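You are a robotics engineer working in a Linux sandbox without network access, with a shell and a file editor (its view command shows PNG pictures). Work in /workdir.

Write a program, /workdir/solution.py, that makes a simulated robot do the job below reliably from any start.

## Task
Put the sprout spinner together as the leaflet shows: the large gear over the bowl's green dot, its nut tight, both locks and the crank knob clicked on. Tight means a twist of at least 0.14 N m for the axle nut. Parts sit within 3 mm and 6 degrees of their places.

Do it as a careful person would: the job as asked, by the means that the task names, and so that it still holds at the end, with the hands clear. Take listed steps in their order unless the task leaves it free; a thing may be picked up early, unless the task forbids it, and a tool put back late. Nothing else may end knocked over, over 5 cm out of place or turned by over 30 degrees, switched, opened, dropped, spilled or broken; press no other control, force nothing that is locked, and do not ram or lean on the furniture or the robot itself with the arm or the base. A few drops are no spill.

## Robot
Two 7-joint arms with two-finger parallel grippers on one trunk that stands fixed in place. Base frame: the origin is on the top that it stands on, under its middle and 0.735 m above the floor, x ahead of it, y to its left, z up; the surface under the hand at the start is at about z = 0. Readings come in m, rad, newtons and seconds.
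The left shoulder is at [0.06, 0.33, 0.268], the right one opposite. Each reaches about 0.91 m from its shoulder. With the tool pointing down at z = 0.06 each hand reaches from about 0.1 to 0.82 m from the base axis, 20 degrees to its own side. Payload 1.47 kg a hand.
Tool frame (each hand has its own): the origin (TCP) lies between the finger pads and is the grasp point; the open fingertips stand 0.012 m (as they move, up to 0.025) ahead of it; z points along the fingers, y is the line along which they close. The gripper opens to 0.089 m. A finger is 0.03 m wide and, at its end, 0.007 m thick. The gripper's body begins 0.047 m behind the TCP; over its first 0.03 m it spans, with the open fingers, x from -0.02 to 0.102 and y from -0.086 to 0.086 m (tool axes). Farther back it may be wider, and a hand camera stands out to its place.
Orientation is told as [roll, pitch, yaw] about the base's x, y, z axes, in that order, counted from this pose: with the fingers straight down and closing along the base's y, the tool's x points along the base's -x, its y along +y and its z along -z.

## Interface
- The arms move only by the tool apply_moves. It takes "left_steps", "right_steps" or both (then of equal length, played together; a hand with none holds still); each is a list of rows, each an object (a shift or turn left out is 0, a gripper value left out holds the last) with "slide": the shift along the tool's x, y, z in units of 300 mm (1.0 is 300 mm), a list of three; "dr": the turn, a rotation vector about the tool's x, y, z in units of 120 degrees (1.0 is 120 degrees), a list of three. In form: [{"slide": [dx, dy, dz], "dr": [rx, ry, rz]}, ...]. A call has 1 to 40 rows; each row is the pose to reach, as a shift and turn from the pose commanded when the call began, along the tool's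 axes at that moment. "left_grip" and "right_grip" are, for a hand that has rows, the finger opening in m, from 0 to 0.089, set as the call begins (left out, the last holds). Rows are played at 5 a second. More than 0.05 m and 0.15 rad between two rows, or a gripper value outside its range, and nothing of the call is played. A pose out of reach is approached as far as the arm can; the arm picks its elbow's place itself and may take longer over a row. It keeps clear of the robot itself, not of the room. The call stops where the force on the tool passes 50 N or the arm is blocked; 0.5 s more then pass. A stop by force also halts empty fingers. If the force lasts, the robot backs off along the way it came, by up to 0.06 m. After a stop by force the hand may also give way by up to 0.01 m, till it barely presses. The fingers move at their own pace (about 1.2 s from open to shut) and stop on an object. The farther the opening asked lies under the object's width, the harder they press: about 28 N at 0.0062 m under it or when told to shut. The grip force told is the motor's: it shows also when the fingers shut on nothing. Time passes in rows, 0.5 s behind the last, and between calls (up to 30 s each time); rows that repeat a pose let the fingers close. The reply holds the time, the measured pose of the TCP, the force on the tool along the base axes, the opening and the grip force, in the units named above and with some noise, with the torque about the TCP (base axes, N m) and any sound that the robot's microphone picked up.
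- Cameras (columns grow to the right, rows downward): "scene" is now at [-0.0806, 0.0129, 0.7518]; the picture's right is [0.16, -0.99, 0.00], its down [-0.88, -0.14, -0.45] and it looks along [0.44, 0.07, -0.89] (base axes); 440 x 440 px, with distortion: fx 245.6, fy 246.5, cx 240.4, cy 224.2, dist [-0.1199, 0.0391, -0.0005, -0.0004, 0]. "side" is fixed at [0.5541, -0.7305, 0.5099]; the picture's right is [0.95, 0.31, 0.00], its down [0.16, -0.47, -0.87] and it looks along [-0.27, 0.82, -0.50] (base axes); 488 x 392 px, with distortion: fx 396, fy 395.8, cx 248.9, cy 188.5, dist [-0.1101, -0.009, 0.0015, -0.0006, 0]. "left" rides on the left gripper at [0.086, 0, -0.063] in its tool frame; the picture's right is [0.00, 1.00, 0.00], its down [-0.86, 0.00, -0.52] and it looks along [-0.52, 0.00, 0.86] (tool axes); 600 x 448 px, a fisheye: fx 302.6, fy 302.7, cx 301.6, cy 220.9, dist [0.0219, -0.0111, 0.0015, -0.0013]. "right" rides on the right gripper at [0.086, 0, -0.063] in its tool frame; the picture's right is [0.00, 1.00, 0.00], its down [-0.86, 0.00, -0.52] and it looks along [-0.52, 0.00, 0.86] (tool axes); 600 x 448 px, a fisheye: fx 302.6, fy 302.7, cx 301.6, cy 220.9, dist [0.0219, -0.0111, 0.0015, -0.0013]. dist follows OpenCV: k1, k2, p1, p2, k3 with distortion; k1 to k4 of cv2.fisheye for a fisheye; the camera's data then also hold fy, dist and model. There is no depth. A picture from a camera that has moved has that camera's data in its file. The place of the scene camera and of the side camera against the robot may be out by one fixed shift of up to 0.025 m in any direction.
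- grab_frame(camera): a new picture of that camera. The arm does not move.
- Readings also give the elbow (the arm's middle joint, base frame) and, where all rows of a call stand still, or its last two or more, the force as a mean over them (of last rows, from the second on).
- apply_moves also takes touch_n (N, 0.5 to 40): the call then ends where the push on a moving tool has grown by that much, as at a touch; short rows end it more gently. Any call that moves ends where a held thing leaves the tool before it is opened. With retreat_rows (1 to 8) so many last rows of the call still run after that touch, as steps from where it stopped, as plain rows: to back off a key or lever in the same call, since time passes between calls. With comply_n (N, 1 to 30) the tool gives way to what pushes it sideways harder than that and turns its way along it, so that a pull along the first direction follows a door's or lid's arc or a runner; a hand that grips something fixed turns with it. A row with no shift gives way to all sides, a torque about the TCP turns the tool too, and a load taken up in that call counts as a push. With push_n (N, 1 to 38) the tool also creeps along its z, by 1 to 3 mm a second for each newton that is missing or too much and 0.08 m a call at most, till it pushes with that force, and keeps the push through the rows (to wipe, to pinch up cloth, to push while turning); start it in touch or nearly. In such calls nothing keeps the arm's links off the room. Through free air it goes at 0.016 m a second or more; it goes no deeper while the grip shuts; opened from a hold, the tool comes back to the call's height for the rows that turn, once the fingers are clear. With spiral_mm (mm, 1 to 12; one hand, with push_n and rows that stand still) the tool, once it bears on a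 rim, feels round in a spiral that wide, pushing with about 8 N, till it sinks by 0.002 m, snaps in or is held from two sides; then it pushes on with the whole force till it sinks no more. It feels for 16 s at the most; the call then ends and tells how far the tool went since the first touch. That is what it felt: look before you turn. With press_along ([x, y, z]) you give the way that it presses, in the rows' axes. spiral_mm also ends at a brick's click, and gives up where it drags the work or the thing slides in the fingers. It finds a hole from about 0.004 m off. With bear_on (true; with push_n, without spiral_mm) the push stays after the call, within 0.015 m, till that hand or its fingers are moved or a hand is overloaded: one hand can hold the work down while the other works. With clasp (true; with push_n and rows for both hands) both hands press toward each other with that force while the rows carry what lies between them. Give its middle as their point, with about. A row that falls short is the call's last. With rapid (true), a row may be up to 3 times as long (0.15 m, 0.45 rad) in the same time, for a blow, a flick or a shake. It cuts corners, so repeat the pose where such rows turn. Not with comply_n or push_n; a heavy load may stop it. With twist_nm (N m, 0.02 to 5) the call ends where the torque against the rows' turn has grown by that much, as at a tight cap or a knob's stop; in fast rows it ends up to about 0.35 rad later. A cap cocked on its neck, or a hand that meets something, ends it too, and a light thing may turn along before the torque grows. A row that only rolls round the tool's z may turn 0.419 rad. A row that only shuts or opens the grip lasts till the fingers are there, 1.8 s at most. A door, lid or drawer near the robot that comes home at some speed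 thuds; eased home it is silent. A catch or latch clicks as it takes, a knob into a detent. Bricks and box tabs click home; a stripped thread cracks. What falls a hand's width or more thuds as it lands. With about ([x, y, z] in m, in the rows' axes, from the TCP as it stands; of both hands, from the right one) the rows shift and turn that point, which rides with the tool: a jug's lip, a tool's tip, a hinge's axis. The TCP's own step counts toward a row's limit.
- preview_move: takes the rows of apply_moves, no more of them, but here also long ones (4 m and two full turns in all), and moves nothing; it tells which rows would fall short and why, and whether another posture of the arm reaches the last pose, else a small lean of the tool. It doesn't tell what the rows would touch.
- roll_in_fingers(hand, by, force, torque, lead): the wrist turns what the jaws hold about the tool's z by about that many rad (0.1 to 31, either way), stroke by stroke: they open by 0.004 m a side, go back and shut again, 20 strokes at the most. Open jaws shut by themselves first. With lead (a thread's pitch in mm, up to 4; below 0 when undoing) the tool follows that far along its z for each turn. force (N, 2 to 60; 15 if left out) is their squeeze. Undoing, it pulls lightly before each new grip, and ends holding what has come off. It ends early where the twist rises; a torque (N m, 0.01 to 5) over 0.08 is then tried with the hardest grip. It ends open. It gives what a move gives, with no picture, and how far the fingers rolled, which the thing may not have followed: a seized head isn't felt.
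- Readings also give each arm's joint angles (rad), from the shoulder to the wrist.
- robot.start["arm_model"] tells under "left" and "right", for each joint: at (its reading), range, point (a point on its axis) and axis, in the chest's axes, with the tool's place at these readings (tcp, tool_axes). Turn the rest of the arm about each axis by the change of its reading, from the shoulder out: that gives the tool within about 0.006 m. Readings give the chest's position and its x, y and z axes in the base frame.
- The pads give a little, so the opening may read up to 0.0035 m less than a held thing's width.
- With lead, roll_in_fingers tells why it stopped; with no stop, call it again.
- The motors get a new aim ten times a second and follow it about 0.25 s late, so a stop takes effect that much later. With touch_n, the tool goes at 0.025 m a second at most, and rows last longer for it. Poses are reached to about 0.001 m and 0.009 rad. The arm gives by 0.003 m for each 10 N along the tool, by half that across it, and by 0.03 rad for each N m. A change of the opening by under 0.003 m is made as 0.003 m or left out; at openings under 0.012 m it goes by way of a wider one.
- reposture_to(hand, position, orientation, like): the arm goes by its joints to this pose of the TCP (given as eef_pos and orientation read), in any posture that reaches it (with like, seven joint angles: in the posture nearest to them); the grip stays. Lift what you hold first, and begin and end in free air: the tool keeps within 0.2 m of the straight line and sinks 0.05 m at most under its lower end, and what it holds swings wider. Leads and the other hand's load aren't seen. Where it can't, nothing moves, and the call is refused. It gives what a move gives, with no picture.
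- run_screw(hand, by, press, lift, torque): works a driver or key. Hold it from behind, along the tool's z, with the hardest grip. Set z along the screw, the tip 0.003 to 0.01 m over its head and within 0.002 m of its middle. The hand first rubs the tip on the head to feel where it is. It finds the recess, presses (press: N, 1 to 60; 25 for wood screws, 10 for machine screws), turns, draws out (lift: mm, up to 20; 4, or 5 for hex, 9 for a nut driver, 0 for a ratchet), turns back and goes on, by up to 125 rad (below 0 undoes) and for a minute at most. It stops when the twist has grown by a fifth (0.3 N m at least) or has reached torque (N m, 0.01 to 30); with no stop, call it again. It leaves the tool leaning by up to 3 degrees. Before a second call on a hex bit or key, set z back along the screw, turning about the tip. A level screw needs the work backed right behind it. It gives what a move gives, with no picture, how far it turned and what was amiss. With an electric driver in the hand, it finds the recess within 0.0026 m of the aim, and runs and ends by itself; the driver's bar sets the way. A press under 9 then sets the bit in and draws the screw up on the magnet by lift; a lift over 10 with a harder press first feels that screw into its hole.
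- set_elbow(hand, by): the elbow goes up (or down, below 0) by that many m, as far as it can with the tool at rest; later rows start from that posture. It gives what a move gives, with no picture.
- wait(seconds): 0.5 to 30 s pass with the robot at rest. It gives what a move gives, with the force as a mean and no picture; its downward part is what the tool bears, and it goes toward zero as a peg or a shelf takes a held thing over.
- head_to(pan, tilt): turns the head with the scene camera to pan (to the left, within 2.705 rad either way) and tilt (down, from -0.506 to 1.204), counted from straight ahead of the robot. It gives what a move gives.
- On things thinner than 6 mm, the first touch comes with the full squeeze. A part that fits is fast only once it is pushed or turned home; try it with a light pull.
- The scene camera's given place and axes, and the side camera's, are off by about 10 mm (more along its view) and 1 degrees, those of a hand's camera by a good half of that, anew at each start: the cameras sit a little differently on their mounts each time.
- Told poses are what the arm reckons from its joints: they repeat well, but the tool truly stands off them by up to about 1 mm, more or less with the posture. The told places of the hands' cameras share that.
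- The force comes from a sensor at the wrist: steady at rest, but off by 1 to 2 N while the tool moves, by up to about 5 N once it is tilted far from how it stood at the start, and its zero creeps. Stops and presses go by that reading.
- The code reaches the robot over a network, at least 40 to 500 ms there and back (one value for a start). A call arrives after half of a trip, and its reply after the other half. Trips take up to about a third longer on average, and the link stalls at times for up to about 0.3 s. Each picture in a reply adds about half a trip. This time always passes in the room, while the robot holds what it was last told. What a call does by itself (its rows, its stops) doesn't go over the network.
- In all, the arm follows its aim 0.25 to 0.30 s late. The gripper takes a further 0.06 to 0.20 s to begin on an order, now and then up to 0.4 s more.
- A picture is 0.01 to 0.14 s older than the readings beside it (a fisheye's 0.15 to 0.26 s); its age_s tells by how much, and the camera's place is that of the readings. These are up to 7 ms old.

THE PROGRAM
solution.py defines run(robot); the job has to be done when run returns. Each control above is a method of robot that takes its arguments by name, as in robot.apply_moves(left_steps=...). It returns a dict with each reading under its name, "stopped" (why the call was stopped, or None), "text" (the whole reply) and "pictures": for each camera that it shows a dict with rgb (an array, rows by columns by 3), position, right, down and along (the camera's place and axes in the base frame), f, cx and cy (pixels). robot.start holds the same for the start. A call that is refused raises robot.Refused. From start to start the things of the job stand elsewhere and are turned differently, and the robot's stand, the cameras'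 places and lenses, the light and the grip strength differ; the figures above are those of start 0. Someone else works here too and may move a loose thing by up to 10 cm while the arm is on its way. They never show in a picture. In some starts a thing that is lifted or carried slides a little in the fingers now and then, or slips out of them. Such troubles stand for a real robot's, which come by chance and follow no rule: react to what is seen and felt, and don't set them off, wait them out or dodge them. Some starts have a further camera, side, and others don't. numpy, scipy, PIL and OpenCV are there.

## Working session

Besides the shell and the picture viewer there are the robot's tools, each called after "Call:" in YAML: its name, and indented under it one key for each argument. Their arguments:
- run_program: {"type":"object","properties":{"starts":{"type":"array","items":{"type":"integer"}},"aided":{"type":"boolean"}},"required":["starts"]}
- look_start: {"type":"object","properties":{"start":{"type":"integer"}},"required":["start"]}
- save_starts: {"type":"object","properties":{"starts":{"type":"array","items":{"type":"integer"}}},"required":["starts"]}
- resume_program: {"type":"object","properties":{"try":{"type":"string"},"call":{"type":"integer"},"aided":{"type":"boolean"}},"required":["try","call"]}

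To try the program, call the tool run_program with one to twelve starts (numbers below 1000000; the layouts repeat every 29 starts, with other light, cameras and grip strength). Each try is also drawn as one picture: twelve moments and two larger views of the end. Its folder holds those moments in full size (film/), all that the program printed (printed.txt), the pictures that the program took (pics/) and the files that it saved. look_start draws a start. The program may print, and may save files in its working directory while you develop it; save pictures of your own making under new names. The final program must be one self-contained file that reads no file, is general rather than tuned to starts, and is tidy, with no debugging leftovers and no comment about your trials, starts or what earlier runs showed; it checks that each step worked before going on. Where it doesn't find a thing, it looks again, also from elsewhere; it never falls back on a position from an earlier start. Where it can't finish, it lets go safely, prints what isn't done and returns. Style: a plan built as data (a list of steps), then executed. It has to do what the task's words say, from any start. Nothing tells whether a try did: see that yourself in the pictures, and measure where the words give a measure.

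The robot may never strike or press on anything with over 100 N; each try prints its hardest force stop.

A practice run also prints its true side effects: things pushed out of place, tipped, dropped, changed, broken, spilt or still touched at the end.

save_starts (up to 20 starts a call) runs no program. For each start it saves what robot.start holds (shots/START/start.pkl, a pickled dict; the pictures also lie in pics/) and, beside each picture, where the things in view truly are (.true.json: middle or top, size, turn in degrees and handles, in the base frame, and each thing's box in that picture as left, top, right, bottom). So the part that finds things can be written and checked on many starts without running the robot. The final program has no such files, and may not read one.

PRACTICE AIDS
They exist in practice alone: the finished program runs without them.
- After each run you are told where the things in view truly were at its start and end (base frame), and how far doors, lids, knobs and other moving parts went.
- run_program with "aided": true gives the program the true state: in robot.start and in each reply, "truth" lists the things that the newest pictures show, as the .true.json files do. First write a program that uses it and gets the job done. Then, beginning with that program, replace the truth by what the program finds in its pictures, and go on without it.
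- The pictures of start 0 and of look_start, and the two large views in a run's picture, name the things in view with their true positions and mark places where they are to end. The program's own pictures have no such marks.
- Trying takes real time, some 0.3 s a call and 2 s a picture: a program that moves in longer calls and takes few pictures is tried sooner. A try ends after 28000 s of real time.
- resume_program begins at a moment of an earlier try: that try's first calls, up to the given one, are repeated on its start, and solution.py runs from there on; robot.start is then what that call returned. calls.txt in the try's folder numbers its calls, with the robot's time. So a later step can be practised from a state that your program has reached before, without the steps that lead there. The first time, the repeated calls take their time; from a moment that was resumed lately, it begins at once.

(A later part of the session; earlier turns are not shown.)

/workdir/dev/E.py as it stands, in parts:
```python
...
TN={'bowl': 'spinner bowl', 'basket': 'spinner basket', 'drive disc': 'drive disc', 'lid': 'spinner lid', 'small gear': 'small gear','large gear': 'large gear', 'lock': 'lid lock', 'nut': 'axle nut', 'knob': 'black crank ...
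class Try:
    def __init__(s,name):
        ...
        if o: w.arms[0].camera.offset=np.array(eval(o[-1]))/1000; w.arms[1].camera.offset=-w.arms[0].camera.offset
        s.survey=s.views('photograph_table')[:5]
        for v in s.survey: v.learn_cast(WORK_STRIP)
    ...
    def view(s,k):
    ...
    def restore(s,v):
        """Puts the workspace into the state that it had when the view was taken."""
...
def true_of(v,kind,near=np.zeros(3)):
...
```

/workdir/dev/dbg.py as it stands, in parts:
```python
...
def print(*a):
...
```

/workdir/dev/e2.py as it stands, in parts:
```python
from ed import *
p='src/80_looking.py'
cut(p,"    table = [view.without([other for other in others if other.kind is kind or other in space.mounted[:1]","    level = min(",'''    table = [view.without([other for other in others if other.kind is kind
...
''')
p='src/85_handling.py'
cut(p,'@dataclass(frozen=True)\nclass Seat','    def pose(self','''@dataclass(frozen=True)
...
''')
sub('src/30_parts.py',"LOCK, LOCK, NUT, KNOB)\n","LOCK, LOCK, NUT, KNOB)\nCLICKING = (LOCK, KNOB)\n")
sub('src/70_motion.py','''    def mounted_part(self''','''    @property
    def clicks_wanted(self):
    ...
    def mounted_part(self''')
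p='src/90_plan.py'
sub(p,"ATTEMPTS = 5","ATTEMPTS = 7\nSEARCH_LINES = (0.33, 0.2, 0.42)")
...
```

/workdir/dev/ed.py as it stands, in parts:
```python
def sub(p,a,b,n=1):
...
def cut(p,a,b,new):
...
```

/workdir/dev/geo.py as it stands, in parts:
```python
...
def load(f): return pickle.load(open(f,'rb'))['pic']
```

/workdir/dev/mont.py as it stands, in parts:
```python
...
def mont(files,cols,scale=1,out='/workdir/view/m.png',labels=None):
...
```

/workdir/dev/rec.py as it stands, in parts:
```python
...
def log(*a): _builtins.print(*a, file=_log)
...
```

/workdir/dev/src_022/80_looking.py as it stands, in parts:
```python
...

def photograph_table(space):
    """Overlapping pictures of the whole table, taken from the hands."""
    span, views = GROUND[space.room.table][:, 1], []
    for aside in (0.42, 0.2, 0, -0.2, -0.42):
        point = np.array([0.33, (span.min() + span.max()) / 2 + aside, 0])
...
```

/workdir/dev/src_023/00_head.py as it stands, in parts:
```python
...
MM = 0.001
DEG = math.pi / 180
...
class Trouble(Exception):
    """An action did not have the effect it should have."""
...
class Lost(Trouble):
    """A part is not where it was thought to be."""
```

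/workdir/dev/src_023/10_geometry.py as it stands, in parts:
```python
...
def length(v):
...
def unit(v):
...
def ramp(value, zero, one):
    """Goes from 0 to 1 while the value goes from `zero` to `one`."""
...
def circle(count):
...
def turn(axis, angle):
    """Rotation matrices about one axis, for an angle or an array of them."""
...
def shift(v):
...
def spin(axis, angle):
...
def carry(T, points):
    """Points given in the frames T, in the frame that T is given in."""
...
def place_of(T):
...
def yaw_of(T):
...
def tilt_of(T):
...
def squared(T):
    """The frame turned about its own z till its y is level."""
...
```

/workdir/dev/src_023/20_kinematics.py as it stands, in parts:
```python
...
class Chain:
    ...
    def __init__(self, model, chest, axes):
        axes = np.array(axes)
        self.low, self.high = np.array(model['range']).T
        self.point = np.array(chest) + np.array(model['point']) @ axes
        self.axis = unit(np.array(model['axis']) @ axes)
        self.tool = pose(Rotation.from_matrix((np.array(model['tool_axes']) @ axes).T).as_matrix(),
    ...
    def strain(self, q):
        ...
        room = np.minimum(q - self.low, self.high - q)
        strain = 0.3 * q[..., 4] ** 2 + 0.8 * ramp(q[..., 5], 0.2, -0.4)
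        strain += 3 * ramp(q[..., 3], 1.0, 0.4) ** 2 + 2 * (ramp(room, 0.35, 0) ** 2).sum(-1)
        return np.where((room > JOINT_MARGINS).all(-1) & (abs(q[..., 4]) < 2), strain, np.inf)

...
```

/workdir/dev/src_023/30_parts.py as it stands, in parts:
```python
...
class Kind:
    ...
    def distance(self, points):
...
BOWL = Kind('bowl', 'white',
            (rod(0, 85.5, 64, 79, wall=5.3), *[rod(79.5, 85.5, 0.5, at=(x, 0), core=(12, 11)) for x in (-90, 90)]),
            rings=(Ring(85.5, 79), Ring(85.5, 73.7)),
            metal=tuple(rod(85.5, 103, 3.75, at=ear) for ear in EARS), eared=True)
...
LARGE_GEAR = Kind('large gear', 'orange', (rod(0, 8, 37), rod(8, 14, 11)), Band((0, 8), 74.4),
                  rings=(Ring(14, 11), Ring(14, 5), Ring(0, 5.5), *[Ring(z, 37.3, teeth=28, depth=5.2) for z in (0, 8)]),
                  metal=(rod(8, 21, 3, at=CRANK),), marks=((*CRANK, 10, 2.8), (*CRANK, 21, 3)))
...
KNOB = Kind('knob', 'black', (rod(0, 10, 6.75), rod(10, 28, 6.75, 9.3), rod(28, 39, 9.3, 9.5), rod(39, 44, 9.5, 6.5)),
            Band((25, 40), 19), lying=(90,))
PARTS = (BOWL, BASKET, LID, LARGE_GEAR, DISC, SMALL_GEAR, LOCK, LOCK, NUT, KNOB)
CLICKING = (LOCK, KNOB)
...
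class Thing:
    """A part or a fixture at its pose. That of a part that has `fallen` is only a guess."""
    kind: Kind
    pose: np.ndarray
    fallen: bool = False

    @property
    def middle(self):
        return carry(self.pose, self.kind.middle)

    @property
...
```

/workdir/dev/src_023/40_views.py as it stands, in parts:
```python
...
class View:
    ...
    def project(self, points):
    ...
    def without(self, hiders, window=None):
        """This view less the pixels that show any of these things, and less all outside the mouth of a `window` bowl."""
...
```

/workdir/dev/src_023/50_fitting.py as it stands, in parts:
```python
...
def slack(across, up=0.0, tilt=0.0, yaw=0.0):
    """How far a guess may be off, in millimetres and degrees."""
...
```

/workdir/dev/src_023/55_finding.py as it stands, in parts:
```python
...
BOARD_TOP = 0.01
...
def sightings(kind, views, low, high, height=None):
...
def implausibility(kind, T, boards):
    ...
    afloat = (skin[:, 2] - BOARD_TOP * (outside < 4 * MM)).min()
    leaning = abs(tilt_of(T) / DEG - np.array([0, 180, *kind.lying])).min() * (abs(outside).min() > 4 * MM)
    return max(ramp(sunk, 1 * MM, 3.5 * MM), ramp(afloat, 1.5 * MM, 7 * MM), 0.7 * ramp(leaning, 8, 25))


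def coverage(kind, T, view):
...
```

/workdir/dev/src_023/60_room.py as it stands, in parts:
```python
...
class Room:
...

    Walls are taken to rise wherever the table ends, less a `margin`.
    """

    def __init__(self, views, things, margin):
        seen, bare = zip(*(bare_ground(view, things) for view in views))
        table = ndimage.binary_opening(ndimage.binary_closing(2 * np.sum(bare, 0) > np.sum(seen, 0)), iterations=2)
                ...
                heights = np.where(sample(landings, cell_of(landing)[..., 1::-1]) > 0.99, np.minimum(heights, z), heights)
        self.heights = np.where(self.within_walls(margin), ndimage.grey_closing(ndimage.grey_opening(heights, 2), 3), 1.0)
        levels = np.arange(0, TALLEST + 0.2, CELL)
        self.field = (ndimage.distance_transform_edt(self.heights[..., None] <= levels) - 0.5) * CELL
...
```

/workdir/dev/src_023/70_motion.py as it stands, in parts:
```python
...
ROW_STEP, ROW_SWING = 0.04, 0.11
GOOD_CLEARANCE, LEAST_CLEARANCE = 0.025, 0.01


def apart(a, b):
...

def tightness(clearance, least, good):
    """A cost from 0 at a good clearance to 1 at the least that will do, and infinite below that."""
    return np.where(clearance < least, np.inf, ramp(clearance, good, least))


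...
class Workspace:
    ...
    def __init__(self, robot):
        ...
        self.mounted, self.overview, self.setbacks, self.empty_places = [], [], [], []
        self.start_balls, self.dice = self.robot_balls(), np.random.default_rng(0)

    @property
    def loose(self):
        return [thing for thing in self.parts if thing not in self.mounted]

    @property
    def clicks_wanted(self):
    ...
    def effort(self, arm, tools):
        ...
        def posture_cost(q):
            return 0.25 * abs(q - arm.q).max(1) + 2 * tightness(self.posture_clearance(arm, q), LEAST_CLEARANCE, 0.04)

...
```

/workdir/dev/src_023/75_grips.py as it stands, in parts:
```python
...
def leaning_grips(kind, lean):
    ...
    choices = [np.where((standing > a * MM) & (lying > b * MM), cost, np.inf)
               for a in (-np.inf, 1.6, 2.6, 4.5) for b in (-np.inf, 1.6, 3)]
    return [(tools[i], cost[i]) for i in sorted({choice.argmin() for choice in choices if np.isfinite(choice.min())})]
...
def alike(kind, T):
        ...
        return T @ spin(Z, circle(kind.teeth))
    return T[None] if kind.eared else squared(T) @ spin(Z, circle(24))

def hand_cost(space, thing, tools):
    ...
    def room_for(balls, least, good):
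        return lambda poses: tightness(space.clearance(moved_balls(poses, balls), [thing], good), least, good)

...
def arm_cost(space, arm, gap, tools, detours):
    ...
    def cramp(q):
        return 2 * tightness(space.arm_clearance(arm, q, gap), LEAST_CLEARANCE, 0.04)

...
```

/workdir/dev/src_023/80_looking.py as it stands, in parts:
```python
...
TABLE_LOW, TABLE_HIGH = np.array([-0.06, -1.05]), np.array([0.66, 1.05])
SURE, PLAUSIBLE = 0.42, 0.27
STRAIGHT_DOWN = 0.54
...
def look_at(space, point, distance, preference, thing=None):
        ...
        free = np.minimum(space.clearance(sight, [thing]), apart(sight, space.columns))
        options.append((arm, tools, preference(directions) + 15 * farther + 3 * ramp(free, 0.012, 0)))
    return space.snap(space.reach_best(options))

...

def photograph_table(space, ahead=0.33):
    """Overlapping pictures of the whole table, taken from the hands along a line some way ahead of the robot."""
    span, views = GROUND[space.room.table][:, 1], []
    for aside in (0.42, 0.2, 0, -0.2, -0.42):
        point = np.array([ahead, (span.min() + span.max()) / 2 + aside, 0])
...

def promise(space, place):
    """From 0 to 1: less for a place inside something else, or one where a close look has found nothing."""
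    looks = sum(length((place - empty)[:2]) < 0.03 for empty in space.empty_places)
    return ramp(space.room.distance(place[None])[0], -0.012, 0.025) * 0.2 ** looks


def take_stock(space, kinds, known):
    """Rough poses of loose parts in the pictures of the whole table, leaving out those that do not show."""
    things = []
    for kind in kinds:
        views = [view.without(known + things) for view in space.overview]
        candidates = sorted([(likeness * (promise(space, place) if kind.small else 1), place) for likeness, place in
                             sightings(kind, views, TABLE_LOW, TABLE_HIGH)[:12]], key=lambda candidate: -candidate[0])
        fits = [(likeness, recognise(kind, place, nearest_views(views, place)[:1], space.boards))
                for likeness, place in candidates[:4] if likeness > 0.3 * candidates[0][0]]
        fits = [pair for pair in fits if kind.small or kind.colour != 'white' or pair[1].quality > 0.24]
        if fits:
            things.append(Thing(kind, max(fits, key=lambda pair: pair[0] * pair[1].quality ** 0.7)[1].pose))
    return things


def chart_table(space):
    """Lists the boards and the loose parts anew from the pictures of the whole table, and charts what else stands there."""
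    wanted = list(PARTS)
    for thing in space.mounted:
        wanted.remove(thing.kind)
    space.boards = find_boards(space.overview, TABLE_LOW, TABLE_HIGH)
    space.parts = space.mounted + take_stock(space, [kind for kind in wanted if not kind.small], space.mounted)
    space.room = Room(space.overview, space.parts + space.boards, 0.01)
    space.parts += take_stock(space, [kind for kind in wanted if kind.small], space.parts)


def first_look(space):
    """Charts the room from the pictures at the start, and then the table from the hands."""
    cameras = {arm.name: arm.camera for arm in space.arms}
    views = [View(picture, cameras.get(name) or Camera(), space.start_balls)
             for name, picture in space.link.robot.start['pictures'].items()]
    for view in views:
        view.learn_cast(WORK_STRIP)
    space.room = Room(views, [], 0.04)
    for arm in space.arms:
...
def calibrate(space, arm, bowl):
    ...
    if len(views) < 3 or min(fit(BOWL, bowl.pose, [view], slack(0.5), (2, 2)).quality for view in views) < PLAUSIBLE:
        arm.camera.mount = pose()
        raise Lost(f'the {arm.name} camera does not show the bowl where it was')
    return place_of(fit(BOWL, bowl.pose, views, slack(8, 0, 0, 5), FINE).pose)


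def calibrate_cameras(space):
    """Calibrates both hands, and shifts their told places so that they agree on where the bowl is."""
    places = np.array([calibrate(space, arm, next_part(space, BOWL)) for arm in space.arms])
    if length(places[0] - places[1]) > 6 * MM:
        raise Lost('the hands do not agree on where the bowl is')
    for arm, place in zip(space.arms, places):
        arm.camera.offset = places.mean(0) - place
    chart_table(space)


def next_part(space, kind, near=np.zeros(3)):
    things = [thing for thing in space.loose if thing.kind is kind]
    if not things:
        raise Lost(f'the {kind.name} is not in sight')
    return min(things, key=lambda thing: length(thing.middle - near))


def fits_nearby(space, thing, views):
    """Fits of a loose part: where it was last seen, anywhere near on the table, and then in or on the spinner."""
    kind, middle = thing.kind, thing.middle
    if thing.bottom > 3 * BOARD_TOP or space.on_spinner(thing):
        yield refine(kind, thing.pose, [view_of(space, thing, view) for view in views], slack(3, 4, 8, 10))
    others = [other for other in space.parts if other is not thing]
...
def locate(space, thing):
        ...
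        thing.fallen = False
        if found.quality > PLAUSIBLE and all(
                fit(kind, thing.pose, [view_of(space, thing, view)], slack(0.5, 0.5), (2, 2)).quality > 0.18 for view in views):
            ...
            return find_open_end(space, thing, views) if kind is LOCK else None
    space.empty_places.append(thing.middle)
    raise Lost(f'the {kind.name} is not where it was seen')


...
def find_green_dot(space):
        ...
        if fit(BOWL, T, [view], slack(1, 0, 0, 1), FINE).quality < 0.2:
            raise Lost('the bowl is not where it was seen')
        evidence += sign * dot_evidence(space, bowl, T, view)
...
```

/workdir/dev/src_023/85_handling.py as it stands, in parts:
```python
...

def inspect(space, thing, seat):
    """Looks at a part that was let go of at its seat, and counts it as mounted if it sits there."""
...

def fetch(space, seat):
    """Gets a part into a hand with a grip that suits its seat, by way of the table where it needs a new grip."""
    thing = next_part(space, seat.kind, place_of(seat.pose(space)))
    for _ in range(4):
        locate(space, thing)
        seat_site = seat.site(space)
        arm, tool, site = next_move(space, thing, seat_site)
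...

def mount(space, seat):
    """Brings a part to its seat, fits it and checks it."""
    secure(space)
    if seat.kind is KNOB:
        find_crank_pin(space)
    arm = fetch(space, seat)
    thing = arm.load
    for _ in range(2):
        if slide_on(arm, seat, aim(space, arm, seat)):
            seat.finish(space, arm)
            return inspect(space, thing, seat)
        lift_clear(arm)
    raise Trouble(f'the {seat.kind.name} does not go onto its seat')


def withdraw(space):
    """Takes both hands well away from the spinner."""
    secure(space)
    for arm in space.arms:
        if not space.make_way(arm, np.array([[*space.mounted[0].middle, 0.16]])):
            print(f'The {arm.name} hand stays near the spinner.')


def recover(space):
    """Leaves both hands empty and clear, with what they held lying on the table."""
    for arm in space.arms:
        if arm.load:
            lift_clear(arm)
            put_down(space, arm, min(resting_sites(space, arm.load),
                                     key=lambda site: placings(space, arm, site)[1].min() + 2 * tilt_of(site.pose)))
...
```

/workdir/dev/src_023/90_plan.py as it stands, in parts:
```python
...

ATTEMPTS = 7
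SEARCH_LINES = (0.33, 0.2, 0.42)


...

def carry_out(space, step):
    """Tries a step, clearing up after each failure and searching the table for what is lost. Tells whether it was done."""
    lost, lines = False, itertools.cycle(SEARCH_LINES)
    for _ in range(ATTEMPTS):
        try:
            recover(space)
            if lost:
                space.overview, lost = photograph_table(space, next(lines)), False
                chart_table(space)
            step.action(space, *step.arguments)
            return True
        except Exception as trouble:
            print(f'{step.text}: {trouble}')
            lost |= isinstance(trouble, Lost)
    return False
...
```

```bash
cd /workdir; grep -h "roll_i" runs/02[23]_*/log.txt | cut -c1-420 | head -14; grep -h -B3 "roll_i" runs/023_start11/log.txt | cut -c1-200
```

```text
  #375 t=746.5 w=1525 roll_i {'hand': 'right', 'by': 25, 'lead': 1.0, 'torque': 0.19} p[245.8, 84.6, 142.1] F[-0.3, -0.8, 0.4] M[0.11, -0.04, 0.0] gap 36.4 q[0.74, 0.04, 0.42, 2.27, -0.04, 0.8, 2.66] fingers rolled: 17.977 strokes: 7
  #376 t=808.7 w=1678 roll_i {'hand': 'right', 'by': 25, 'lead': 1.0, 'torque': 0.19} p[245.9, 85.2, 138.7] F[-0.1, -0.7, 0.4] M[0.1, 0.0, 0.0] gap 37.2 q[0.69, 0.06, 0.47, 2.25, -0.06, 0.82, 2.68] fingers rolled: 15.708 strokes: 6
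  #377 t=843.9 w=1763 roll_i {'hand': 'right', 'by': 25, 'lead': 1.0, 'torque': 0.19} p[245.8, 84.8, 138.1] F[0.0, -0.2, 0.1] M[0.02, 0.0, 0.0] gap 36.4 q[0.55, 0.07, 0.61, 2.26, -0.06, 0.8, -0.69] fingers rolled: 3.595 strokes: 4 stopped: the twist at the wrist rose to the torque asked for
  #358 t=734.1 w=1636 roll_i {'hand': 'right', 'by': 25, 'lead': 1.0, 'torque': 0.19} p[247.8, -122.7, 140.1] F[-0.2, 0.7, 0.2] M[-0.1, -0.01, 0.03] gap 36.4 q[-0.09, -0.86, 0.91, 2.76, 0.73, 1.13, 3.03] fingers rolled: 18.151 strokes: 7
  #359 t=795.5 w=1807 roll_i {'hand': 'right', 'by': 25, 'lead': 1.0, 'torque': 0.19} p[248.0, -122.9, 138.9] F[-0.3, 0.8, 0.2] M[-0.11, -0.02, 0.03] gap 36.4 q[-0.08, -0.86, 0.91, 2.77, 0.72, 1.11, 3.05] fingers rolled: 15.708 strokes: 6
  #360 t=830.5 w=1929 roll_i {'hand': 'right', 'by': 25, 'lead': 1.0, 'torque': 0.19} p[248.5, -122.4, 138.5] F[-0.6, 1.1, 0.3] M[-0.15, -0.06, 0.03] gap 36.4 q[0.6, -0.56, 0.24, 2.82, 0.17, 0.88, -0.02] fingers rolled: 3.613 strokes: 4 stopped: the twist at the wrist rose to the torque asked for
  #393 t=744.7 w=1687 roll_i {'hand': 'left', 'by': 25, 'lead': 1.0, 'torque': 0.19} p[242.0, 315.6, 141.0] F[0.2, -0.6, -0.6] M[0.1, 0.03, -0.01] gap 36.5 q[0.97, -1.54, -0.83, 3.0, -0.84, 1.63, -3.06] fingers rolled: 18.326 strokes: 7
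  #394 t=807.5 w=1897 roll_i {'hand': 'left', 'by': 25, 'lead': 1.0, 'torque': 0.19} p[240.1, 317.2, 139.0] F[0.5, -0.7, -0.1] M[0.1, 0.08, -0.02] gap 36.5 q[0.98, -1.55, -0.84, 3.0, -0.85, 1.65, -3.06] fingers rolled: 15.708 strokes: 6
  #395 t=842.0 w=2033 roll_i {'hand': 'left', 'by': 25, 'lead': 1.0, 'torque': 0.19} p[240.1, 316.5, 138.5] F[0.6, -0.4, 0.1] M[0.05, 0.08, -0.01] gap 36.5 q[0.34, -1.16, -0.29, 3.07, -0.29, 1.23, -0.99] fingers rolled: 3.403 strokes: 4 stopped: the twist at the wrist rose to the torque asked for
  #403 t=882.7 w=1707 roll_i {'hand': 'left', 'by': 25, 'lead': 1.0, 'torque': 0.19} p[303.0, -223.7, 141.0] F[-0.4, 0.0, -0.4] M[-0.01, -0.05, 0.01] gap 36.3 q[0.5, 0.73, 0.89, 1.54, -0.6, 1.16, -2.84] fingers rolled: 20.071 strokes: 7
  #404 t=945.2 w=1948 roll_i {'hand': 'left', 'by': 25, 'lead': 1.0, 'torque': 0.19} p[302.5, -224.4, 139.6] F[-0.6, -0.2, -0.1] M[0.02, -0.07, 0.0] gap 36.3 q[0.5, 0.74, 0.9, 1.54, -0.61, 1.17, -2.83] fingers rolled: 15.708 strokes: 6
  #405 t=969.0 w=2050 roll_i {'hand': 'left', 'by': 25, 'lead': 1.0, 'torque': 0.19} p[302.6, -223.2, 139.0] F[-0.3, -0.2, -0.3] M[0.01, -0.03, 0.0] gap 37.4 q[0.62, 0.65, 0.7, 1.55, -0.45, 1.11, -1.73] fingers rolled: 1.484 strokes: 3 stopped: the twist at the wrist rose to the torque asked for
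  #396 t=782.9 w=1552 roll_i {'hand': 'right', 'by': 25, 'lead': 1.0, 'torque': 0.19} p[245.7, -93.1, 139.6] F[-0.6, 0.0, -0.5] M[0.0, -0.1, 0.0] gap 36.0 q[-0.11, -0.82, 1.0, 2.7, 0.75, 1.1, 3.06] fingers rolled: 19.897 strokes: 7
  #397 t=844.5 w=1765 roll_i {'hand': 'right', 'by': 25, 'lead': 1.0, 'torque': 0.19} p[246.4, -93.2, 137.4] F[-0.7, -0.2, -0.3] M[0.03, -0.12, 0.0] gap 36.4 q[-0.03, -0.73, 0.93, 2.71, 0.68, 1.04, 2.95] fingers rolled: 15.533 strokes: 6
  #361 t=626.9 w=959 apply_ {'left_steps': 10, 'touch_n': 3} p[299.6, 90.5, 142.6] F[-0.2, 0.3, -0.1] M[-0.21, -0.06, 0.02] gap 24.9 q[0.79, -0.32, 0.0, 2.63, -0.0, 0.83, -1.71]
  #362 t=628.7 w=968 apply_ {'left_steps': 6, 'push_n': 3.5, 'press_along': [0.003, -0.002, 1.0]} p[299.7, 90.3, 142.6] F[-1.1, 1.7, 2.6] M[-0.19, -0.03, 0.0] gap 24.9 q[0.79, -0.32, 0.0, 2.63, -0.01,
< slide_on cpu 0.0 True short -0.8 off [-0.1, -0.1]
  #363 t=691.6 w=1105 roll_i {'hand': 'left', 'by': 25, 'lead': 1.0, 'torque': 0.19} p[299.1, 90.2, 141.5] F[-0.1, 0.3, -0.2] M[-0.07, 0.0, 0.01] gap 36.5 q[0.88, -0.32, -0.09, 2.63, -0.04, 0.83, -2.7
  #364 t=754.2 w=1271 roll_i {'hand': 'left', 'by': 25, 'lead': 1.0, 'torque': 0.19} p[300.1, 90.0, 138.9] F[0.4, 0.3, -0.2] M[-0.08, 0.07, 0.0] gap 36.5 q[0.88, -0.31, -0.09, 2.64, -0.04, 0.82, -2.73
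  #365 t=789.8 w=1369 roll_i {'hand': 'left', 'by': 25, 'lead': 1.0, 'torque': 0.19} p[299.3, 89.8, 137.7] F[0.1, 0.6, -0.4] M[-0.13, 0.03, 0.02] gap 36.5 q[0.57, -0.32, 0.22, 2.64, 0.09, 0.81, -0.73]
```

```bash
cd /workdir/dev; ls ../runs | tr '\n' ' '; cat > t71.py <<'EOF'
from E import *
import sys
rows=[]
for name in sys.argv[1:]:
    r=Try(name); w=r.w; allv=r.views('photograph_table')
    # group into surveys by consecutive call numbers
    groups=[]
    for v in allv:
        if groups and v.k-groups[-1][-1].k<14 and len(groups[-1])<5: groups[-1].append(v)
        else: groups.append([v])
    for gi,g in enumerate(groups[:3]):
        if gi: 
            r.restore(g[-1]); mounted=w.mounted
        else: mounted=[]
        truth={}
        for v in allv[:allv.index(g[-1])+1]:
            for t in v.truth or []: truth[(t['name'],tuple(np.round(t['centre'][:2]*20)) if 'lock' in t['name'] else 0)]=t
        w.overview=g; w.boards=find_boards(g,TABLE_LOW,TABLE_HIGH); w.mounted=mounted
        wanted=list(PARTS)
        for t in mounted: wanted.remove(t.kind)
        things=[]
        if gi==0 or 1:
          for kind in wanted:
            if kind.small and not any(t.kind.small for t in things) and (gi==0): w.room=Room(g,things+w.boards,0.01)
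            views=[v.without(mounted+things) for v in g]
            c=sorted([(l*(promise(w,p) if kind.small else 1),l,p) for l,p in sightings(kind,views,TABLE_LOW,TABLE_HIGH)[:12]],key=lambda c:-c[0])[:5]
            out=[]
            for s,l,p in c:
                if s<0.1*c[0][0]: continue
                f=recognise(kind,p,nearest_views(views,p)[:1],w.boards)
                good=any(t['name']==TN[kind.name] and length((t['centre']-carry(f.pose,kind.middle))[:2])<0.02 for t in truth.values())
                out.append((good,s,l,f.quality,p,f))
            if out:
                b=max(out,key=lambda o:o[1]*o[3]**.7*(1+100*o[0])); things.append(Thing(kind,b[5].pose))
            rows.append((name,gi,kind.name,[o[:5] for o in out]))
pickle.dump(rows,open(f'/tmp/stock_{sys.argv[1]}.pkl','wb'))
EOF
(python t71.py 023_2 023_5 023_6 023_9 023_10 023_11 022_0 022_1 > /tmp/a.txt 2>&1 &) ; python t71.py 023_16 023_17 023_18 023_22 023_23 023_27 022_3 022_4 022_7 022_12 2>&1 | tail -5; cat /tmp/a.txt | tail -5
```

```text
003_start0 004_start0 005_start0 006_start0 007_start0 008_start0 009_start0 010_start0 011_start0 012_start0 013_start0 014_start0 015_start0 016_start0 017_start1 017_start2 017_start3 017_start6 018_start0 019_start19 020_start0 020_start11 020_start12 020_start16 020_start17 020_start22 020_start23 020_start3 020_start4 020_start5 020_start7 020_start9 021_start0 021_start1 021_start12 021_start3 021_start4 021_start7 022_start0 022_start1 022_start12 022_start3 022_start4 022_start7 023_start10 023_start11 023_start16 023_start17 023_start18 023_start2 023_start22 023_start23 023_start27 023_start5 023_start6 023_start9 
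```

```bash
cd /workdir/dev; sleep 5; cat > t72.py <<'EOF'
import pickle,glob,numpy as np,collections
rows=sum((pickle.load(open(f,'rb')) for f in glob.glob('/tmp/stock_*.pkl')),[])
by=collections.defaultdict(list)
for name,gi,kind,out in rows: by[kind].append((name,gi,out))
for kind,l in by.items():
    sc=lambda o:o[1]*o[3]**.7
    T=sorted([(max([sc(o) for o in out if o[0]],default=0),name,gi,[ (round(float(o[1]),2),round(float(o[3]),2)) for o in out if o[0]][:1]) for name,gi,out in l])
    F=sorted([(max([sc(o) for o in out if not o[0]],default=0),name,gi,[(round(float(o[1]),2),round(float(o[3]),2),o[4][:2].round(2).tolist()) for o in sorted(out,key=sc)[::-1] if not o[0]][:1]) for name,gi,out in l])[::-1]
    print(kind,len(l),'true low:',*[f'{s:.2f}/{n[2:]}.{g}{x}' for s,n,g,x in T[:5]],'med %.2f'%T[len(T)//2][0]); print('    false high:',*[f'{s:.2f}/{n[2:]}.{g}{x}' for s,n,g,x in F[:4]])
EOF
python t72.py
```

```text
bowl 21 true low: 0.27/3_6.1[(0.37, 0.63)] 0.37/3_2.0[(0.49, 0.66)] 0.38/3_27.2[(0.54, 0.6)] 0.40/3_17.0[(0.53, 0.67)] 0.41/3_23.0[(0.52, 0.71)] med 0.44
    false high: 0.13/2_12.0[(0.44, 0.16, [0.28, -0.26])] 0.12/3_16.0[(0.76, 0.08, [0.27, 0.4])] 0.11/2_1.0[(0.71, 0.07, [0.45, 0.27])] 0.11/3_2.0[(0.45, 0.14, [-0.06, 0.12])]
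basket 21 true low: 0.23/3_22.0[(0.55, 0.28)] 0.31/2_3.0[(0.59, 0.39)] 0.31/3_23.0[(0.73, 0.3)] 0.31/3_18.0[(0.64, 0.36)] 0.32/3_27.1[(0.77, 0.28)] med 0.35
    false high: 0.00/3_9.0[] 0.00/3_6.1[] 0.00/3_6.0[] 0.00/3_5.0[]
lid 21 true low: 0.56/2_1.0[(0.86, 0.53)] 0.58/3_2.0[(0.81, 0.62)] 0.60/3_18.0[(0.75, 0.72)] 0.60/2_3.0[(0.81, 0.65)] 0.60/2_0.0[(0.8, 0.67)] med 0.63
    false high: 0.02/3_23.0[(0.13, 0.08, [0.58, -0.35])] 0.02/2_12.0[(0.11, 0.08, [0.58, 0.16])] 0.02/3_10.0[(0.1, 0.07, [0.6, -0.3])] 0.02/3_6.0[(0.11, 0.07, [0.58, -0.15])]
large gear 23 true low: 0.06/2_7.0[(0.18, 0.22)] 0.14/3_22.0[(0.38, 0.24)] 0.14/3_10.0[(0.29, 0.36)] 0.15/3_2.2[(0.41, 0.24)] 0.16/2_4.0[(0.39, 0.3)] med 0.34
    false high: 0.03/3_16.0[(0.13, 0.14, [0.66, -0.13])] 0.01/3_2.0[(0.1, 0.07, [0.16, -0.25])] 0.01/3_2.1[(0.08, 0.07, [0.16, -0.26])] 0.01/2_0.0[(0.08, 0.07, [0.17, 0.46])]
drive disc 21 true low: 0.59/3_2.0[(0.74, 0.72)] 0.60/3_27.2[(0.74, 0.73)] 0.66/3_17.0[(0.87, 0.67)] 0.69/3_10.0[(0.92, 0.66)] 0.71/2_3.0[(0.92, 0.69)] med 0.74
    false high: 0.16/3_6.0[(0.38, 0.28, [0.24, -0.6])] 0.15/3_27.0[(0.42, 0.23, [0.56, -0.3])] 0.14/2_12.0[(0.41, 0.22, [0.26, -0.3])] 0.14/2_1.0[(0.53, 0.16, [0.42, 0.61])]
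small gear 23 true low: 0.22/3_16.0[(0.64, 0.21)] 0.35/3_9.0[(0.61, 0.46)] 0.37/2_12.0[(0.67, 0.43)] 0.40/3_18.0[(0.77, 0.39)] 0.41/2_0.0[(0.78, 0.4)] med 0.47
    false high: 0.11/3_9.0[(0.3, 0.22, [0.29, -0.14])] 0.08/3_27.2[(0.26, 0.19, [0.14, 0.21])] 0.08/2_12.0[(0.25, 0.18, [0.16, 0.47])] 0.07/3_5.0[(0.28, 0.14, [0.44, 0.27])]
lock 46 true low: 0.00/2_0.0[] 0.00/2_7.0[] 0.00/3_10.0[] 0.00/3_11.0[] 0.00/3_16.0[] med 0.40
    false high: 0.61/3_27.2[(0.78, 0.71, [0.36, 0.25])] 0.61/3_27.2[(0.78, 0.71, [0.36, 0.25])] 0.59/3_16.0[(0.79, 0.66, [0.4, 0.17])] 0.59/3_16.0[(0.79, 0.66, [0.4, 0.17])]
nut 23 true low: 0.18/3_9.0[(0.34, 0.39)] 0.23/3_6.1[(0.37, 0.52)] 0.24/3_27.0[(0.48, 0.38)] 0.25/3_6.0[(0.37, 0.57)] 0.25/3_27.1[(0.51, 0.37)] med 0.52
    false high: 0.39/2_7.0[(0.62, 0.51, [-0.03, 0.33])] 0.38/3_6.0[(0.61, 0.5, [-0.03, 0.33])] 0.38/3_22.0[(0.6, 0.52, [-0.04, 0.32])] 0.37/3_11.0[(0.59, 0.5, [-0.04, 0.33])]
knob 24 true low: 0.00/3_23.1[] 0.07/2_3.0[(0.29, 0.12)] 0.23/2_1.0[(0.56, 0.27)] 0.24/3_22.0[(0.41, 0.45)] 0.27/3_2.0[(0.62, 0.31)] med 0.45
    false high: 0.37/3_27.1[(0.67, 0.43, [0.64, 0.21])] 0.34/3_27.2[(0.62, 0.42, [0.58, 0.21])] 0.25/3_11.0[(0.56, 0.31, [0.27, 0.46])] 0.18/3_2.0[(0.5, 0.24, [0.18, 0.4])]
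```

```bash
cd /workdir; python - <<'EOF'
import glob,re,collections,numpy as np
by=collections.defaultdict(list)
for d in glob.glob('runs/02[0-3]_*'):
    L=open(d+'/log.txt').read().split('\n'); q=None
    for l in L:
        if l.startswith('> locate'): q=[]
        m=re.match(r'< best_nearby cpu \S+ q (\S+) (.*?) mid',l)
        if m and q is not None: q.append((m[2],float(m[1])))
        m=re.match(r'< locate cpu \S+ (.*?) mid.*ERR\[(.*?)\]',l)
        if m:
            e=np.linalg.norm([float(x) for x in m[2].split(',')]); qq=[b for a,b in q if a==m[1]]
            if qq: by[m[1]].append((qq[-1],round(e,1),d[5:].replace('_start','_')))
for k,v in by.items():
    v.sort(); print(k,len(v),'good:',[x for x in v if x[1]<3][:4],'| bad:',[x for x in v if x[1]>=3][-6:])
EOF
```

```text
bowl 25 good: [(0.53, np.float64(1.4), '022_0'), (0.55, np.float64(0.8), '022_3'), (0.55, np.float64(1.1), '022_7'), (0.55, np.float64(1.4), '023_17')] | bad: [(0.43, np.float64(9.0), '021_3'), (0.46, np.float64(9.2), '021_1'), (0.5, np.float64(10.5), '021_12'), (0.52, np.float64(9.2), '021_12'), (0.53, np.float64(9.3), '021_12'), (0.54, np.float64(9.3), '021_12')]
basket 27 good: [(0.42, np.float64(1.3), '021_3'), (0.43, np.float64(2.6), '021_12'), (0.51, np.float64(1.4), '021_1'), (0.51, np.float64(2.1), '023_27')] | bad: [(0.28, np.float64(33.4), '021_12'), (0.32, np.float64(3.8), '021_0'), (0.32, np.float64(3.9), '021_0'), (0.35, np.float64(4.0), '021_0'), (0.37, np.float64(5.0), '021_0'), (0.39, np.float64(5.0), '021_0')]
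drive disc 24 good: [(0.6, np.float64(1.7), '023_10'), (0.63, np.float64(1.3), '023_17'), (0.65, np.float64(1.8), '022_3'), (0.68, np.float64(1.5), '022_4')] | bad: []
lid 18 good: [(0.55, np.float64(0.7), '022_12'), (0.57, np.float64(1.2), '022_1'), (0.58, np.float64(1.8), '022_3'), (0.59, np.float64(0.9), '023_6')] | bad: []
lock 40 good: [(0.38, np.float64(0.4), '023_22'), (0.48, np.float64(1.3), '022_12'), (0.49, np.float64(0.3), '023_6'), (0.49, np.float64(1.3), '023_10')] | bad: [(0.43, np.float64(4.1), '023_2'), (0.57, np.float64(4.0), '023_2')]
small gear 26 good: [(0.35, np.float64(1.4), '023_11'), (0.45, np.float64(0.6), '022_7'), (0.47, np.float64(2.4), '022_3'), (0.53, np.float64(0.6), '023_17')] | bad: [(0.3, np.float64(3.2), '022_7'), (0.42, np.float64(3.3), '022_0'), (0.49, np.float64(3.2), '022_0')]
large gear 17 good: [(0.52, np.float64(1.9), '022_3'), (0.53, np.float64(2.0), '023_23'), (0.53, np.float64(2.3), '023_11'), (0.54, np.float64(1.6), '023_10')] | bad: []
nut 26 good: [(0.49, np.float64(0.6), '023_11'), (0.52, np.float64(0.4), '022_3'), (0.53, np.float64(0.2), '023_6'), (0.55, np.float64(0.2), '023_17')] | bad: [(0.3, np.float64(605.3), '023_9'), (0.3, np.float64(605.4), '023_9'), (0.3, np.float64(605.6), '023_9'), (0.31, np.float64(605.2), '023_9'), (0.31, np.float64(605.8), '023_9'), (0.41, np.float64(5.1), '022_0')]
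knob 30 good: [(0.37, np.float64(1.0), '023_17'), (0.38, np.float64(0.8), '023_11'), (0.4, np.float64(1.2), '023_23'), (0.42, np.float64(2.5), '022_12')] | bad: [(0.47, np.float64(8.4), '023_6'), (0.47, np.float64(8.7), '023_6'), (0.48, np.float64(3.8), '023_6'), (0.51, np.float64(4.2), '023_6')]
```

```bash
cd /workdir/dev; cat > t73.py <<'EOF'
from E import *
r=Try('023_6'); seg=r.log[r.log.index('=== STEP 11'):]
ks=[int(a) for a in re.findall(r'#(\d+) snap \w+ locate',seg)][:4]
vs=[r.view(k) for k in ks[:2]]; w=r.restore(vs[-1]); th=next_part(w,KNOB); t=true_of(vs[-1],KNOB); print(t, th.middle, [unit(v.eye-th.middle).round(2) for v in vs],board_distance(w.boards,t['centre']))
place=np.array(t['centre'])
out=[]
for guess,leaning in rough_poses(KNOB,place,vs,w.boards):
    f=refine(KNOB,guess,vs,slack(3,3*leaning,10*leaning,10)); out.append(f); print(leaning,round(f.quality,2),round(implausibility(KNOB,f.pose,w.boards),2),round(tilt_of(f.pose)/DEG),((carry(f.pose,KNOB.middle)-place)*1000).round(1))
ims=[]
for v in vs:
    u=v.project(place).astype(int); ims.append(cv2.resize(v.rgb[max(u[1]-70,0):u[1]+70,u[0]-70:u[0]+70,::-1].copy(),(420,420)))
mont(ims,2)
EOF
python t73.py
```

```text
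{'name': 'black crank knob', 'centre': [0.151, -0.388, 0.013], 'size': [0.019, 0.019, 0.044], 'yaw': 136.0, 'tilt': 104, 'foot_top_z': [-0.005, 0.031]} [ 0.149 -0.388  0.016] [array([0.03, 0.01, 1.  ]), array([ 0.69, -0.25,  0.68])] 0.00851125417611548
False 0.23 0.0 0 [-8.9 -4.7  9. ]
True 0.31 0.0 21 [-5.2 -1.8  9.8]
False 0.25 0.0 180 [-3.2 -0.5  9. ]
True 0.34 1.0 167 [-4.6 -1.1  5. ]
False 0.48 1.0 90 [-1.4  0.4 -3.5]
True 0.55 0.0 98 [-0.9  0.5 -0.5]
False 0.25 1.0 90 [-1.1 -0.4 -3.5]
True 0.26 1.0 90 [-0.9 -0.3 -1.7]
False 0.2 1.0 0 [-7.3 -4.3 19. ]
True 0.34 0.0 20 [-4.6 -1.7 13.4]
False 0.23 0.64 180 [-4.8 -1.7 19. ]
True 0.44 0.0 167 [-6.7 -2.3 12.8]
False 0.41 0.23 90 [0.3 0.6 6.5]
True 0.55 0.0 98 [-0.9  0.5 -0.3]
False 0.23 0.0 90 [0.2 0.9 6.5]
True 0.28 1.0 94 [-0.7  0.2  1.4]
True 0.47 1.0 64 [-0.7  0.6  1.2]
True 0.59 0.0 132 [-4.1 -1.4  7.1]
True 0.45 1.0 72 [-1.1  0.4 -0.3]
True 0.55 0.0 99 [-0.9  0.5 -0.4]
```

View /workdir/view/m.png

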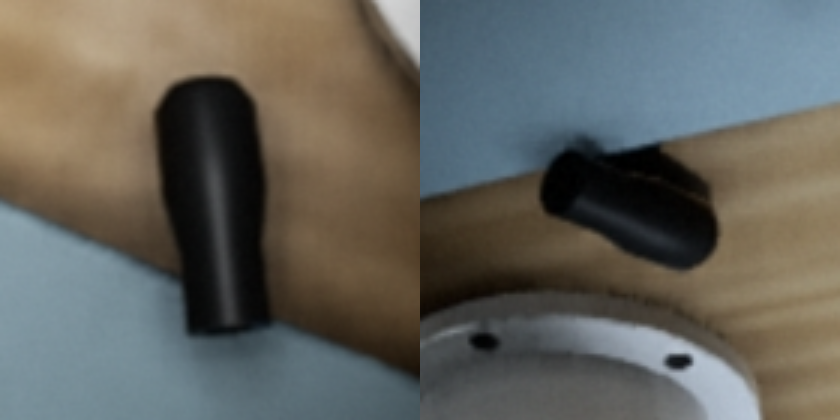

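```bash
cd /workdir/dev; cat > e1.py <<'EOF'
from ed import *
# kinematics: no wrist bent backward
sub('src/20_kinematics.py',"""        self.low, self.high = np.array(model['range']).T
""","""        self.low, self.high = np.array(model['range']).T
        self.low[5] = 0  # The arm finds no way back from a wrist bent the other way.
""")
sub('src/20_kinematics.py',"""        strain = 0.3 * q[..., 4] ** 2 + 0.8 * ramp(q[..., 5], 0.2, -0.4)
        strain += 3 * ramp(q[..., 3], 1.0, 0.4) ** 2 + 2 * (ramp(room, 0.35, 0) ** 2).sum(-1)
""","""        strain = 0.3 * q[..., 4] ** 2 + 3 * ramp(q[..., 3], 1.0, 0.4) ** 2 + 2 * (ramp(room, 0.35, 0) ** 2).sum(-1)
""")
# things
sub('src/30_parts.py','''    """A part or a fixture at its pose. That of a part that has `fallen` is only a guess."""
    kind: Kind
    pose: np.ndarray
    fallen: bool = False
''','''    """A part or a fixture at its pose.

    The pose of a part that has `fallen` is only a guess. One with no `tries` left is searched for anew.
    """
    kind: Kind
    pose: np.ndarray
    fallen: bool = False
    tries: int = 3
''')
# leaning limit
sub('src/55_finding.py','''    leaning = abs(tilt_of(T) / DEG - np.array([0, 180, *kind.lying])).min() * (abs(outside).min() > 4 * MM)
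    return max(ramp(sunk, 1 * MM, 3.5 * MM), ramp(afloat, 1.5 * MM, 7 * MM), 0.7 * ramp(leaning, 8, 25))
''','''    leaning = abs(tilt_of(T) / DEG - np.array([0, 180, *kind.lying])).min()
    propped = math.asin(BOARD_TOP / kind.extent) / DEG * (abs(outside).min() < 4 * MM)
    return max(ramp(sunk, 1 * MM, 3.5 * MM), ramp(afloat, 1.5 * MM, 7 * MM), 0.7 * ramp(leaning - propped, 8, 20))
''')
# room
sub('src/60_room.py','''    Walls are taken to rise wherever the table ends, less a `margin`.
    """

    def __init__(self, views, things, margin):
''','''    Walls are taken to rise wherever the table ends. The first chart is rough, and each later one adds to the last.
    """

    def __init__(self, views, things, earlier=None):
        self.rough = earlier is None
''')
sub('src/60_room.py','''        self.heights = np.where(self.within_walls(margin), ndimage.grey_closing(ndimage.grey_opening(heights, 2), 3), 1.0)
''','''        heights = ndimage.grey_closing(ndimage.grey_opening(heights, 2), 3)
        self.heights = np.where(self.within_walls(0.04 if self.rough else 0.01), heights, 1.0)
        if earlier and not earlier.rough:
            self.table, self.heights = self.table | earlier.table, np.minimum(self.heights, earlier.heights)
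''')
# workspace
sub('src/70_motion.py','''def tightness(clearance, least, good):
    """A cost from 0 at a good clearance to 1 at the least that will do, and infinite below that."""
    return np.where(clearance < least, np.inf, ramp(clearance, good, least))
''','''def tightness(clearance, least, good):
    """A cost from 0 at a good clearance to 1 at the least that will do, and infinite below that."""
    return np.where(clearance < least, np.inf, ramp(clearance, good, least))
''')
sub('src/70_motion.py','''        self.start_balls, self.dice = self.robot_balls(), np.random.default_rng(0)
''','''        self.start_balls, self.dice = self.robot_balls(), np.random.default_rng(0)
        self.search_lines, self.failures = itertools.cycle(SEARCH_LINES), 0

    def tightness(self, clearance, least, good):
        """As the function of that name, but making do with less room the more often the present step has failed."""
        return tightness(clearance, least * max(0.8 ** self.failures, 0.4), good)
''')
sub('src/70_motion.py','''GOOD_CLEARANCE, LEAST_CLEARANCE = 0.025, 0.01
''','''GOOD_CLEARANCE, LEAST_CLEARANCE = 0.025, 0.01
SEARCH_LINES = (0.33, 0.2, 0.42)
''')
sub('src/70_motion.py',"2 * tightness(self.posture_clearance(arm, q), LEAST_CLEARANCE, 0.04)","2 * self.tightness(self.posture_clearance(arm, q), LEAST_CLEARANCE, 0.04)")
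sub('src/75_grips.py',"return lambda poses: tightness(space.clearance","return lambda poses: space.tightness(space.clearance")
sub('src/75_grips.py',"return 2 * tightness(space.arm_clearance","return 2 * space.tightness(space.arm_clearance")
sub('src/75_grips.py',"for b in (-np.inf, 1.6, 3)]","for b in (-np.inf, 1.6, 3, 5)]")
sub('src/75_grips.py',"squared(T) @ spin(Z, circle(24))","squared(T) @ spin(Z, circle(24 if abs(T[2, 2]) > 0.5 else 72))")
# looking
sub('src/80_looking.py','''        options.append((arm, tools, preference(directions) + 15 * farther + 3 * ramp(free, 0.012, 0)))
''','''        whim = min(space.failures, 3) * space.dice.random(len(tools))
        options.append((arm, tools, preference(directions) + 15 * farther + 3 * ramp(free, 0.012, 0) + whim))
''')
sub('src/80_looking.py','''def photograph_table(space, ahead=0.33):
    """Overlapping pictures of the whole table, taken from the hands along a line some way ahead of the robot."""
    span, views = GROUND[space.room.table][:, 1], []
''','''def photograph_table(space):
    """Overlapping pictures of the whole table, taken from the hands along a line ahead of the robot, each time another."""
    ahead, span, views = next(space.search_lines), GROUND[space.room.table][:, 1], []
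''')
cut('src/80_looking.py','def promise(space, place):','def first_look','''def promise(space, place):
    """From 0 to 1: less for a place inside something else, behind the arms, or where a close look has led to nothing."""
    looks = sum(length((place - empty)[:2]) < 0.03 for empty in space.empty_places)
    return ramp(space.room.distance(place[None])[0], -0.012, 0.025) * ramp(place[0], 0, 0.06) * 0.2 ** looks


def take_stock(space, kind):
    """Lists one more loose part of a kind, at a rough pose, if one shows in the pictures of the whole table."""
    views = [view.without(space.parts) for view in space.overview]
    candidates = sorted([(likeness * (promise(space, place) if kind.small else 1), place) for likeness, place in
                         sightings(kind, views, TABLE_LOW, TABLE_HIGH)[:12]], key=lambda candidate: -candidate[0])
    best, best_merit = None, 0.03
    for likeness, place in candidates[:4 if kind.small else 8]:
        if likeness * 0.8 > best_merit:
            found = recognise(kind, place, nearest_views(views, place)[:1], space.boards)
            merit = likeness * found.quality ** 0.7 * (kind.small or kind.colour != 'white' or found.quality > 0.24)
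            if merit > best_merit:
                best, best_merit = found, merit
    if best:
        space.parts.append(Thing(kind, best.pose))


def chart_table(space):
    """Finds the boards and the missing parts in the pictures of the whole table, and charts what else stands there."""
    missing = list(PARTS)
    for thing in space.parts:
        missing.remove(thing.kind)
    space.boards = space.boards or find_boards(space.overview, TABLE_LOW, TABLE_HIGH)
    for kind in [kind for kind in missing if not kind.small]:
        take_stock(space, kind)
    space.room = Room(space.overview, space.parts + space.boards, space.room)
    for kind in [kind for kind in missing if kind.small]:
        take_stock(space, kind)


def search_table(space):
    """Strikes off the loose parts that have no tries left, and looks over the table if any part is missing."""
    for thing in space.loose:
        if thing.tries <= 0:
            space.parts.remove(thing)
            space.empty_places.append(thing.middle)
    if space.overview and len(space.parts) < len(PARTS):
        space.overview = photograph_table(space)
        chart_table(space)


''')
sub('src/80_looking.py',"space.room = Room(views, [], 0.04)","space.room = Room(views, [])")
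sub('src/80_looking.py','''        arm.camera.mount = pose()
        raise Lost(f'the {arm.name} camera does not show the bowl where it was')
''','''        arm.camera.mount = pose()
        raise Lost(bowl, f'the {arm.name} camera does not show it where it was')
''')
cut('src/80_looking.py','def calibrate_cameras','def fits_nearby','''def calibrate_cameras(space):
    """Calibrates both hands, shifts their told places so that they agree on where the bowl is, and charts the table anew."""
    bowl = next_part(space, BOWL)
    places = np.array([calibrate(space, arm, bowl) for arm in space.arms])
    if length(places[0] - places[1]) > 6 * MM:
        raise Lost(bowl, 'the hands do not agree on where it is')
    for arm, place in zip(space.arms, places):
        arm.camera.offset = places.mean(0) - place
    space.parts, space.boards = [bowl], []
    chart_table(space)


def next_part(space, kind, near=np.zeros(3)):
    """The loose part of a kind that is nearest to a place. One that is not on the table may have fallen into the spinner."""
    if not any(thing.kind is kind for thing in space.loose):
        if not space.mounted:
            raise Trouble(f'the {kind.name} is not in sight')
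        space.parts.append(Thing(kind, shift(0.05 * Z) @ space.mounted[0].pose, fallen=True))
    return min([thing for thing in space.loose if thing.kind is kind], key=lambda thing: length(thing.middle - near))


''')
sub('src/80_looking.py','''        if found.quality > PLAUSIBLE and all(''','''        if found.quality > LIKELY and all(''')
sub('src/80_looking.py',"SURE, PLAUSIBLE = 0.42, 0.27","SURE, LIKELY, PLAUSIBLE = 0.42, 0.33, 0.27")
sub('src/80_looking.py','''    space.empty_places.append(thing.middle)
    raise Lost(f'the {kind.name} is not where it was seen')
''','''    raise Lost(thing, 'it is not where it was seen')
''')
sub('src/80_looking.py',"raise Lost('the bowl is not where it was seen')","raise Trouble('the bowl is not where it was seen')")
sub('src/00_head.py','''    """A part is not where it was thought to be."""
''','''    """A part is not where it was thought to be, and has to be searched for."""

    def __init__(self, thing, why):
        super().__init__(f'the {thing.kind.name} is lost: {why}')
        thing.tries = 0
''')
# handling
sub('src/85_handling.py','''    thing = next_part(space, seat.kind, place_of(seat.pose(space)))
    for _ in range(4):
''','''    thing = next_part(space, seat.kind, place_of(seat.pose(space)))
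    thing.tries -= 1
    for _ in range(4):
''')
cut('src/85_handling.py','def inspect(','def fetch(','''def seated_fit(space, thing):
    """The fit of a mounted part in new pictures, which is higher up if the part has caught on something."""
    views = [view_of(space, thing, view) for view in look_twice(space, thing)]
    found = refine(thing.kind, thing.pose, views, slack(1, 0.7, 0.5, 5), rough=False)
    raised = max((refine(thing.kind, shift(height * MM * Z) @ thing.pose, views, slack(1.5, 2, 2, 5), rough=False)
                  for height in (6, 10, 14, 19)), key=lambda other: other.quality)
    return raised if raised.quality > max(1.25 * found.quality, PLAUSIBLE) else found


def inspect(space, thing, dragged):
    """Looks whether a part that counts as mounted sits in its place, and makes it a loose part again if not."""
    for searched in (dragged, True):
        if searched:
            with contextlib.suppress(Trouble):
                find_spinner(space)
        found = seated_fit(space, thing)
        if found.quality > 0.2 and length(place_of(found.pose - thing.pose)) < 3.5 * MM:
            if thing.kind.eared:
                move_spinner(space, found.pose)
            thing.pose = pose(turn(Z, yaw_of(found.pose)), place_of(thing.pose))
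            return
    space.mounted.remove(thing)
    thing.pose, thing.fallen = (found.pose, False) if found.quality > PLAUSIBLE else (thing.pose, True)
    raise Trouble(f'the {thing.kind.name} does not sit in its place')


''')
cut('src/85_handling.py','def mount(','def withdraw(','''def mount(space, seat):
    """Brings a part to its seat, fits it and checks it: by its click if it has one, and else by sight."""
    secure(space)
    if seat.kind is KNOB:
        find_crank_pin(space)
    arm = fetch(space, seat)
    thing = arm.load
    for last in (False, True):
        target = aim(space, arm, seat)
        if slide_on(arm, seat, target):
            break
        lift_clear(arm)
        if last:
            raise Trouble(f'the {seat.kind.name} does not go onto its seat')
    drag = place_of(thing.pose - target) * [1, 1, 0]
    dragged = length(drag) > 2.5 * MM
    seat.finish(space, arm)
    if dragged and seat.host is not LARGE_GEAR:
        move_spinner(space, shift(drag) @ spinner_body(space).pose)
    thing.pose = pose(turn(Z, yaw_of(thing.pose)), place_of(seat.pose(space)) - seat.travel * MM * Z)
    space.mounted.append(thing)
    if seat.kind not in CLICKING:
        inspect(space, thing, dragged)
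    elif dragged:
        with contextlib.suppress(Trouble):
            find_spinner(space)


''')
cut('src/90_plan.py','def carry_out','def run','''def carry_out(space, step):
    """Tries a step, clearing up after each failure and searching for what is lost. Tells whether it was done."""
    for space.failures in range(ATTEMPTS):
        try:
            recover(space)
            search_table(space)
            step.action(space, *step.arguments)
            return True
        except Exception as trouble:
            print(f'{step.text}: {trouble}')
    return False


''')
sub('src/90_plan.py','''ATTEMPTS = 7
SEARCH_LINES = (0.33, 0.2, 0.42)
''','''ATTEMPTS = 10
''')
EOF
python e1.py; grep -n "Lost(" src/*.py
```

```text
src/00_head.py:34:class Lost(Trouble):
src/80_looking.py:152:        raise Lost(bowl, f'the {arm.name} camera does not show it where it was')
src/80_looking.py:161:        raise Lost(bowl, 'the hands do not agree on where it is')
src/80_looking.py:234:    raise Lost(thing, 'it is not where it was seen')
```

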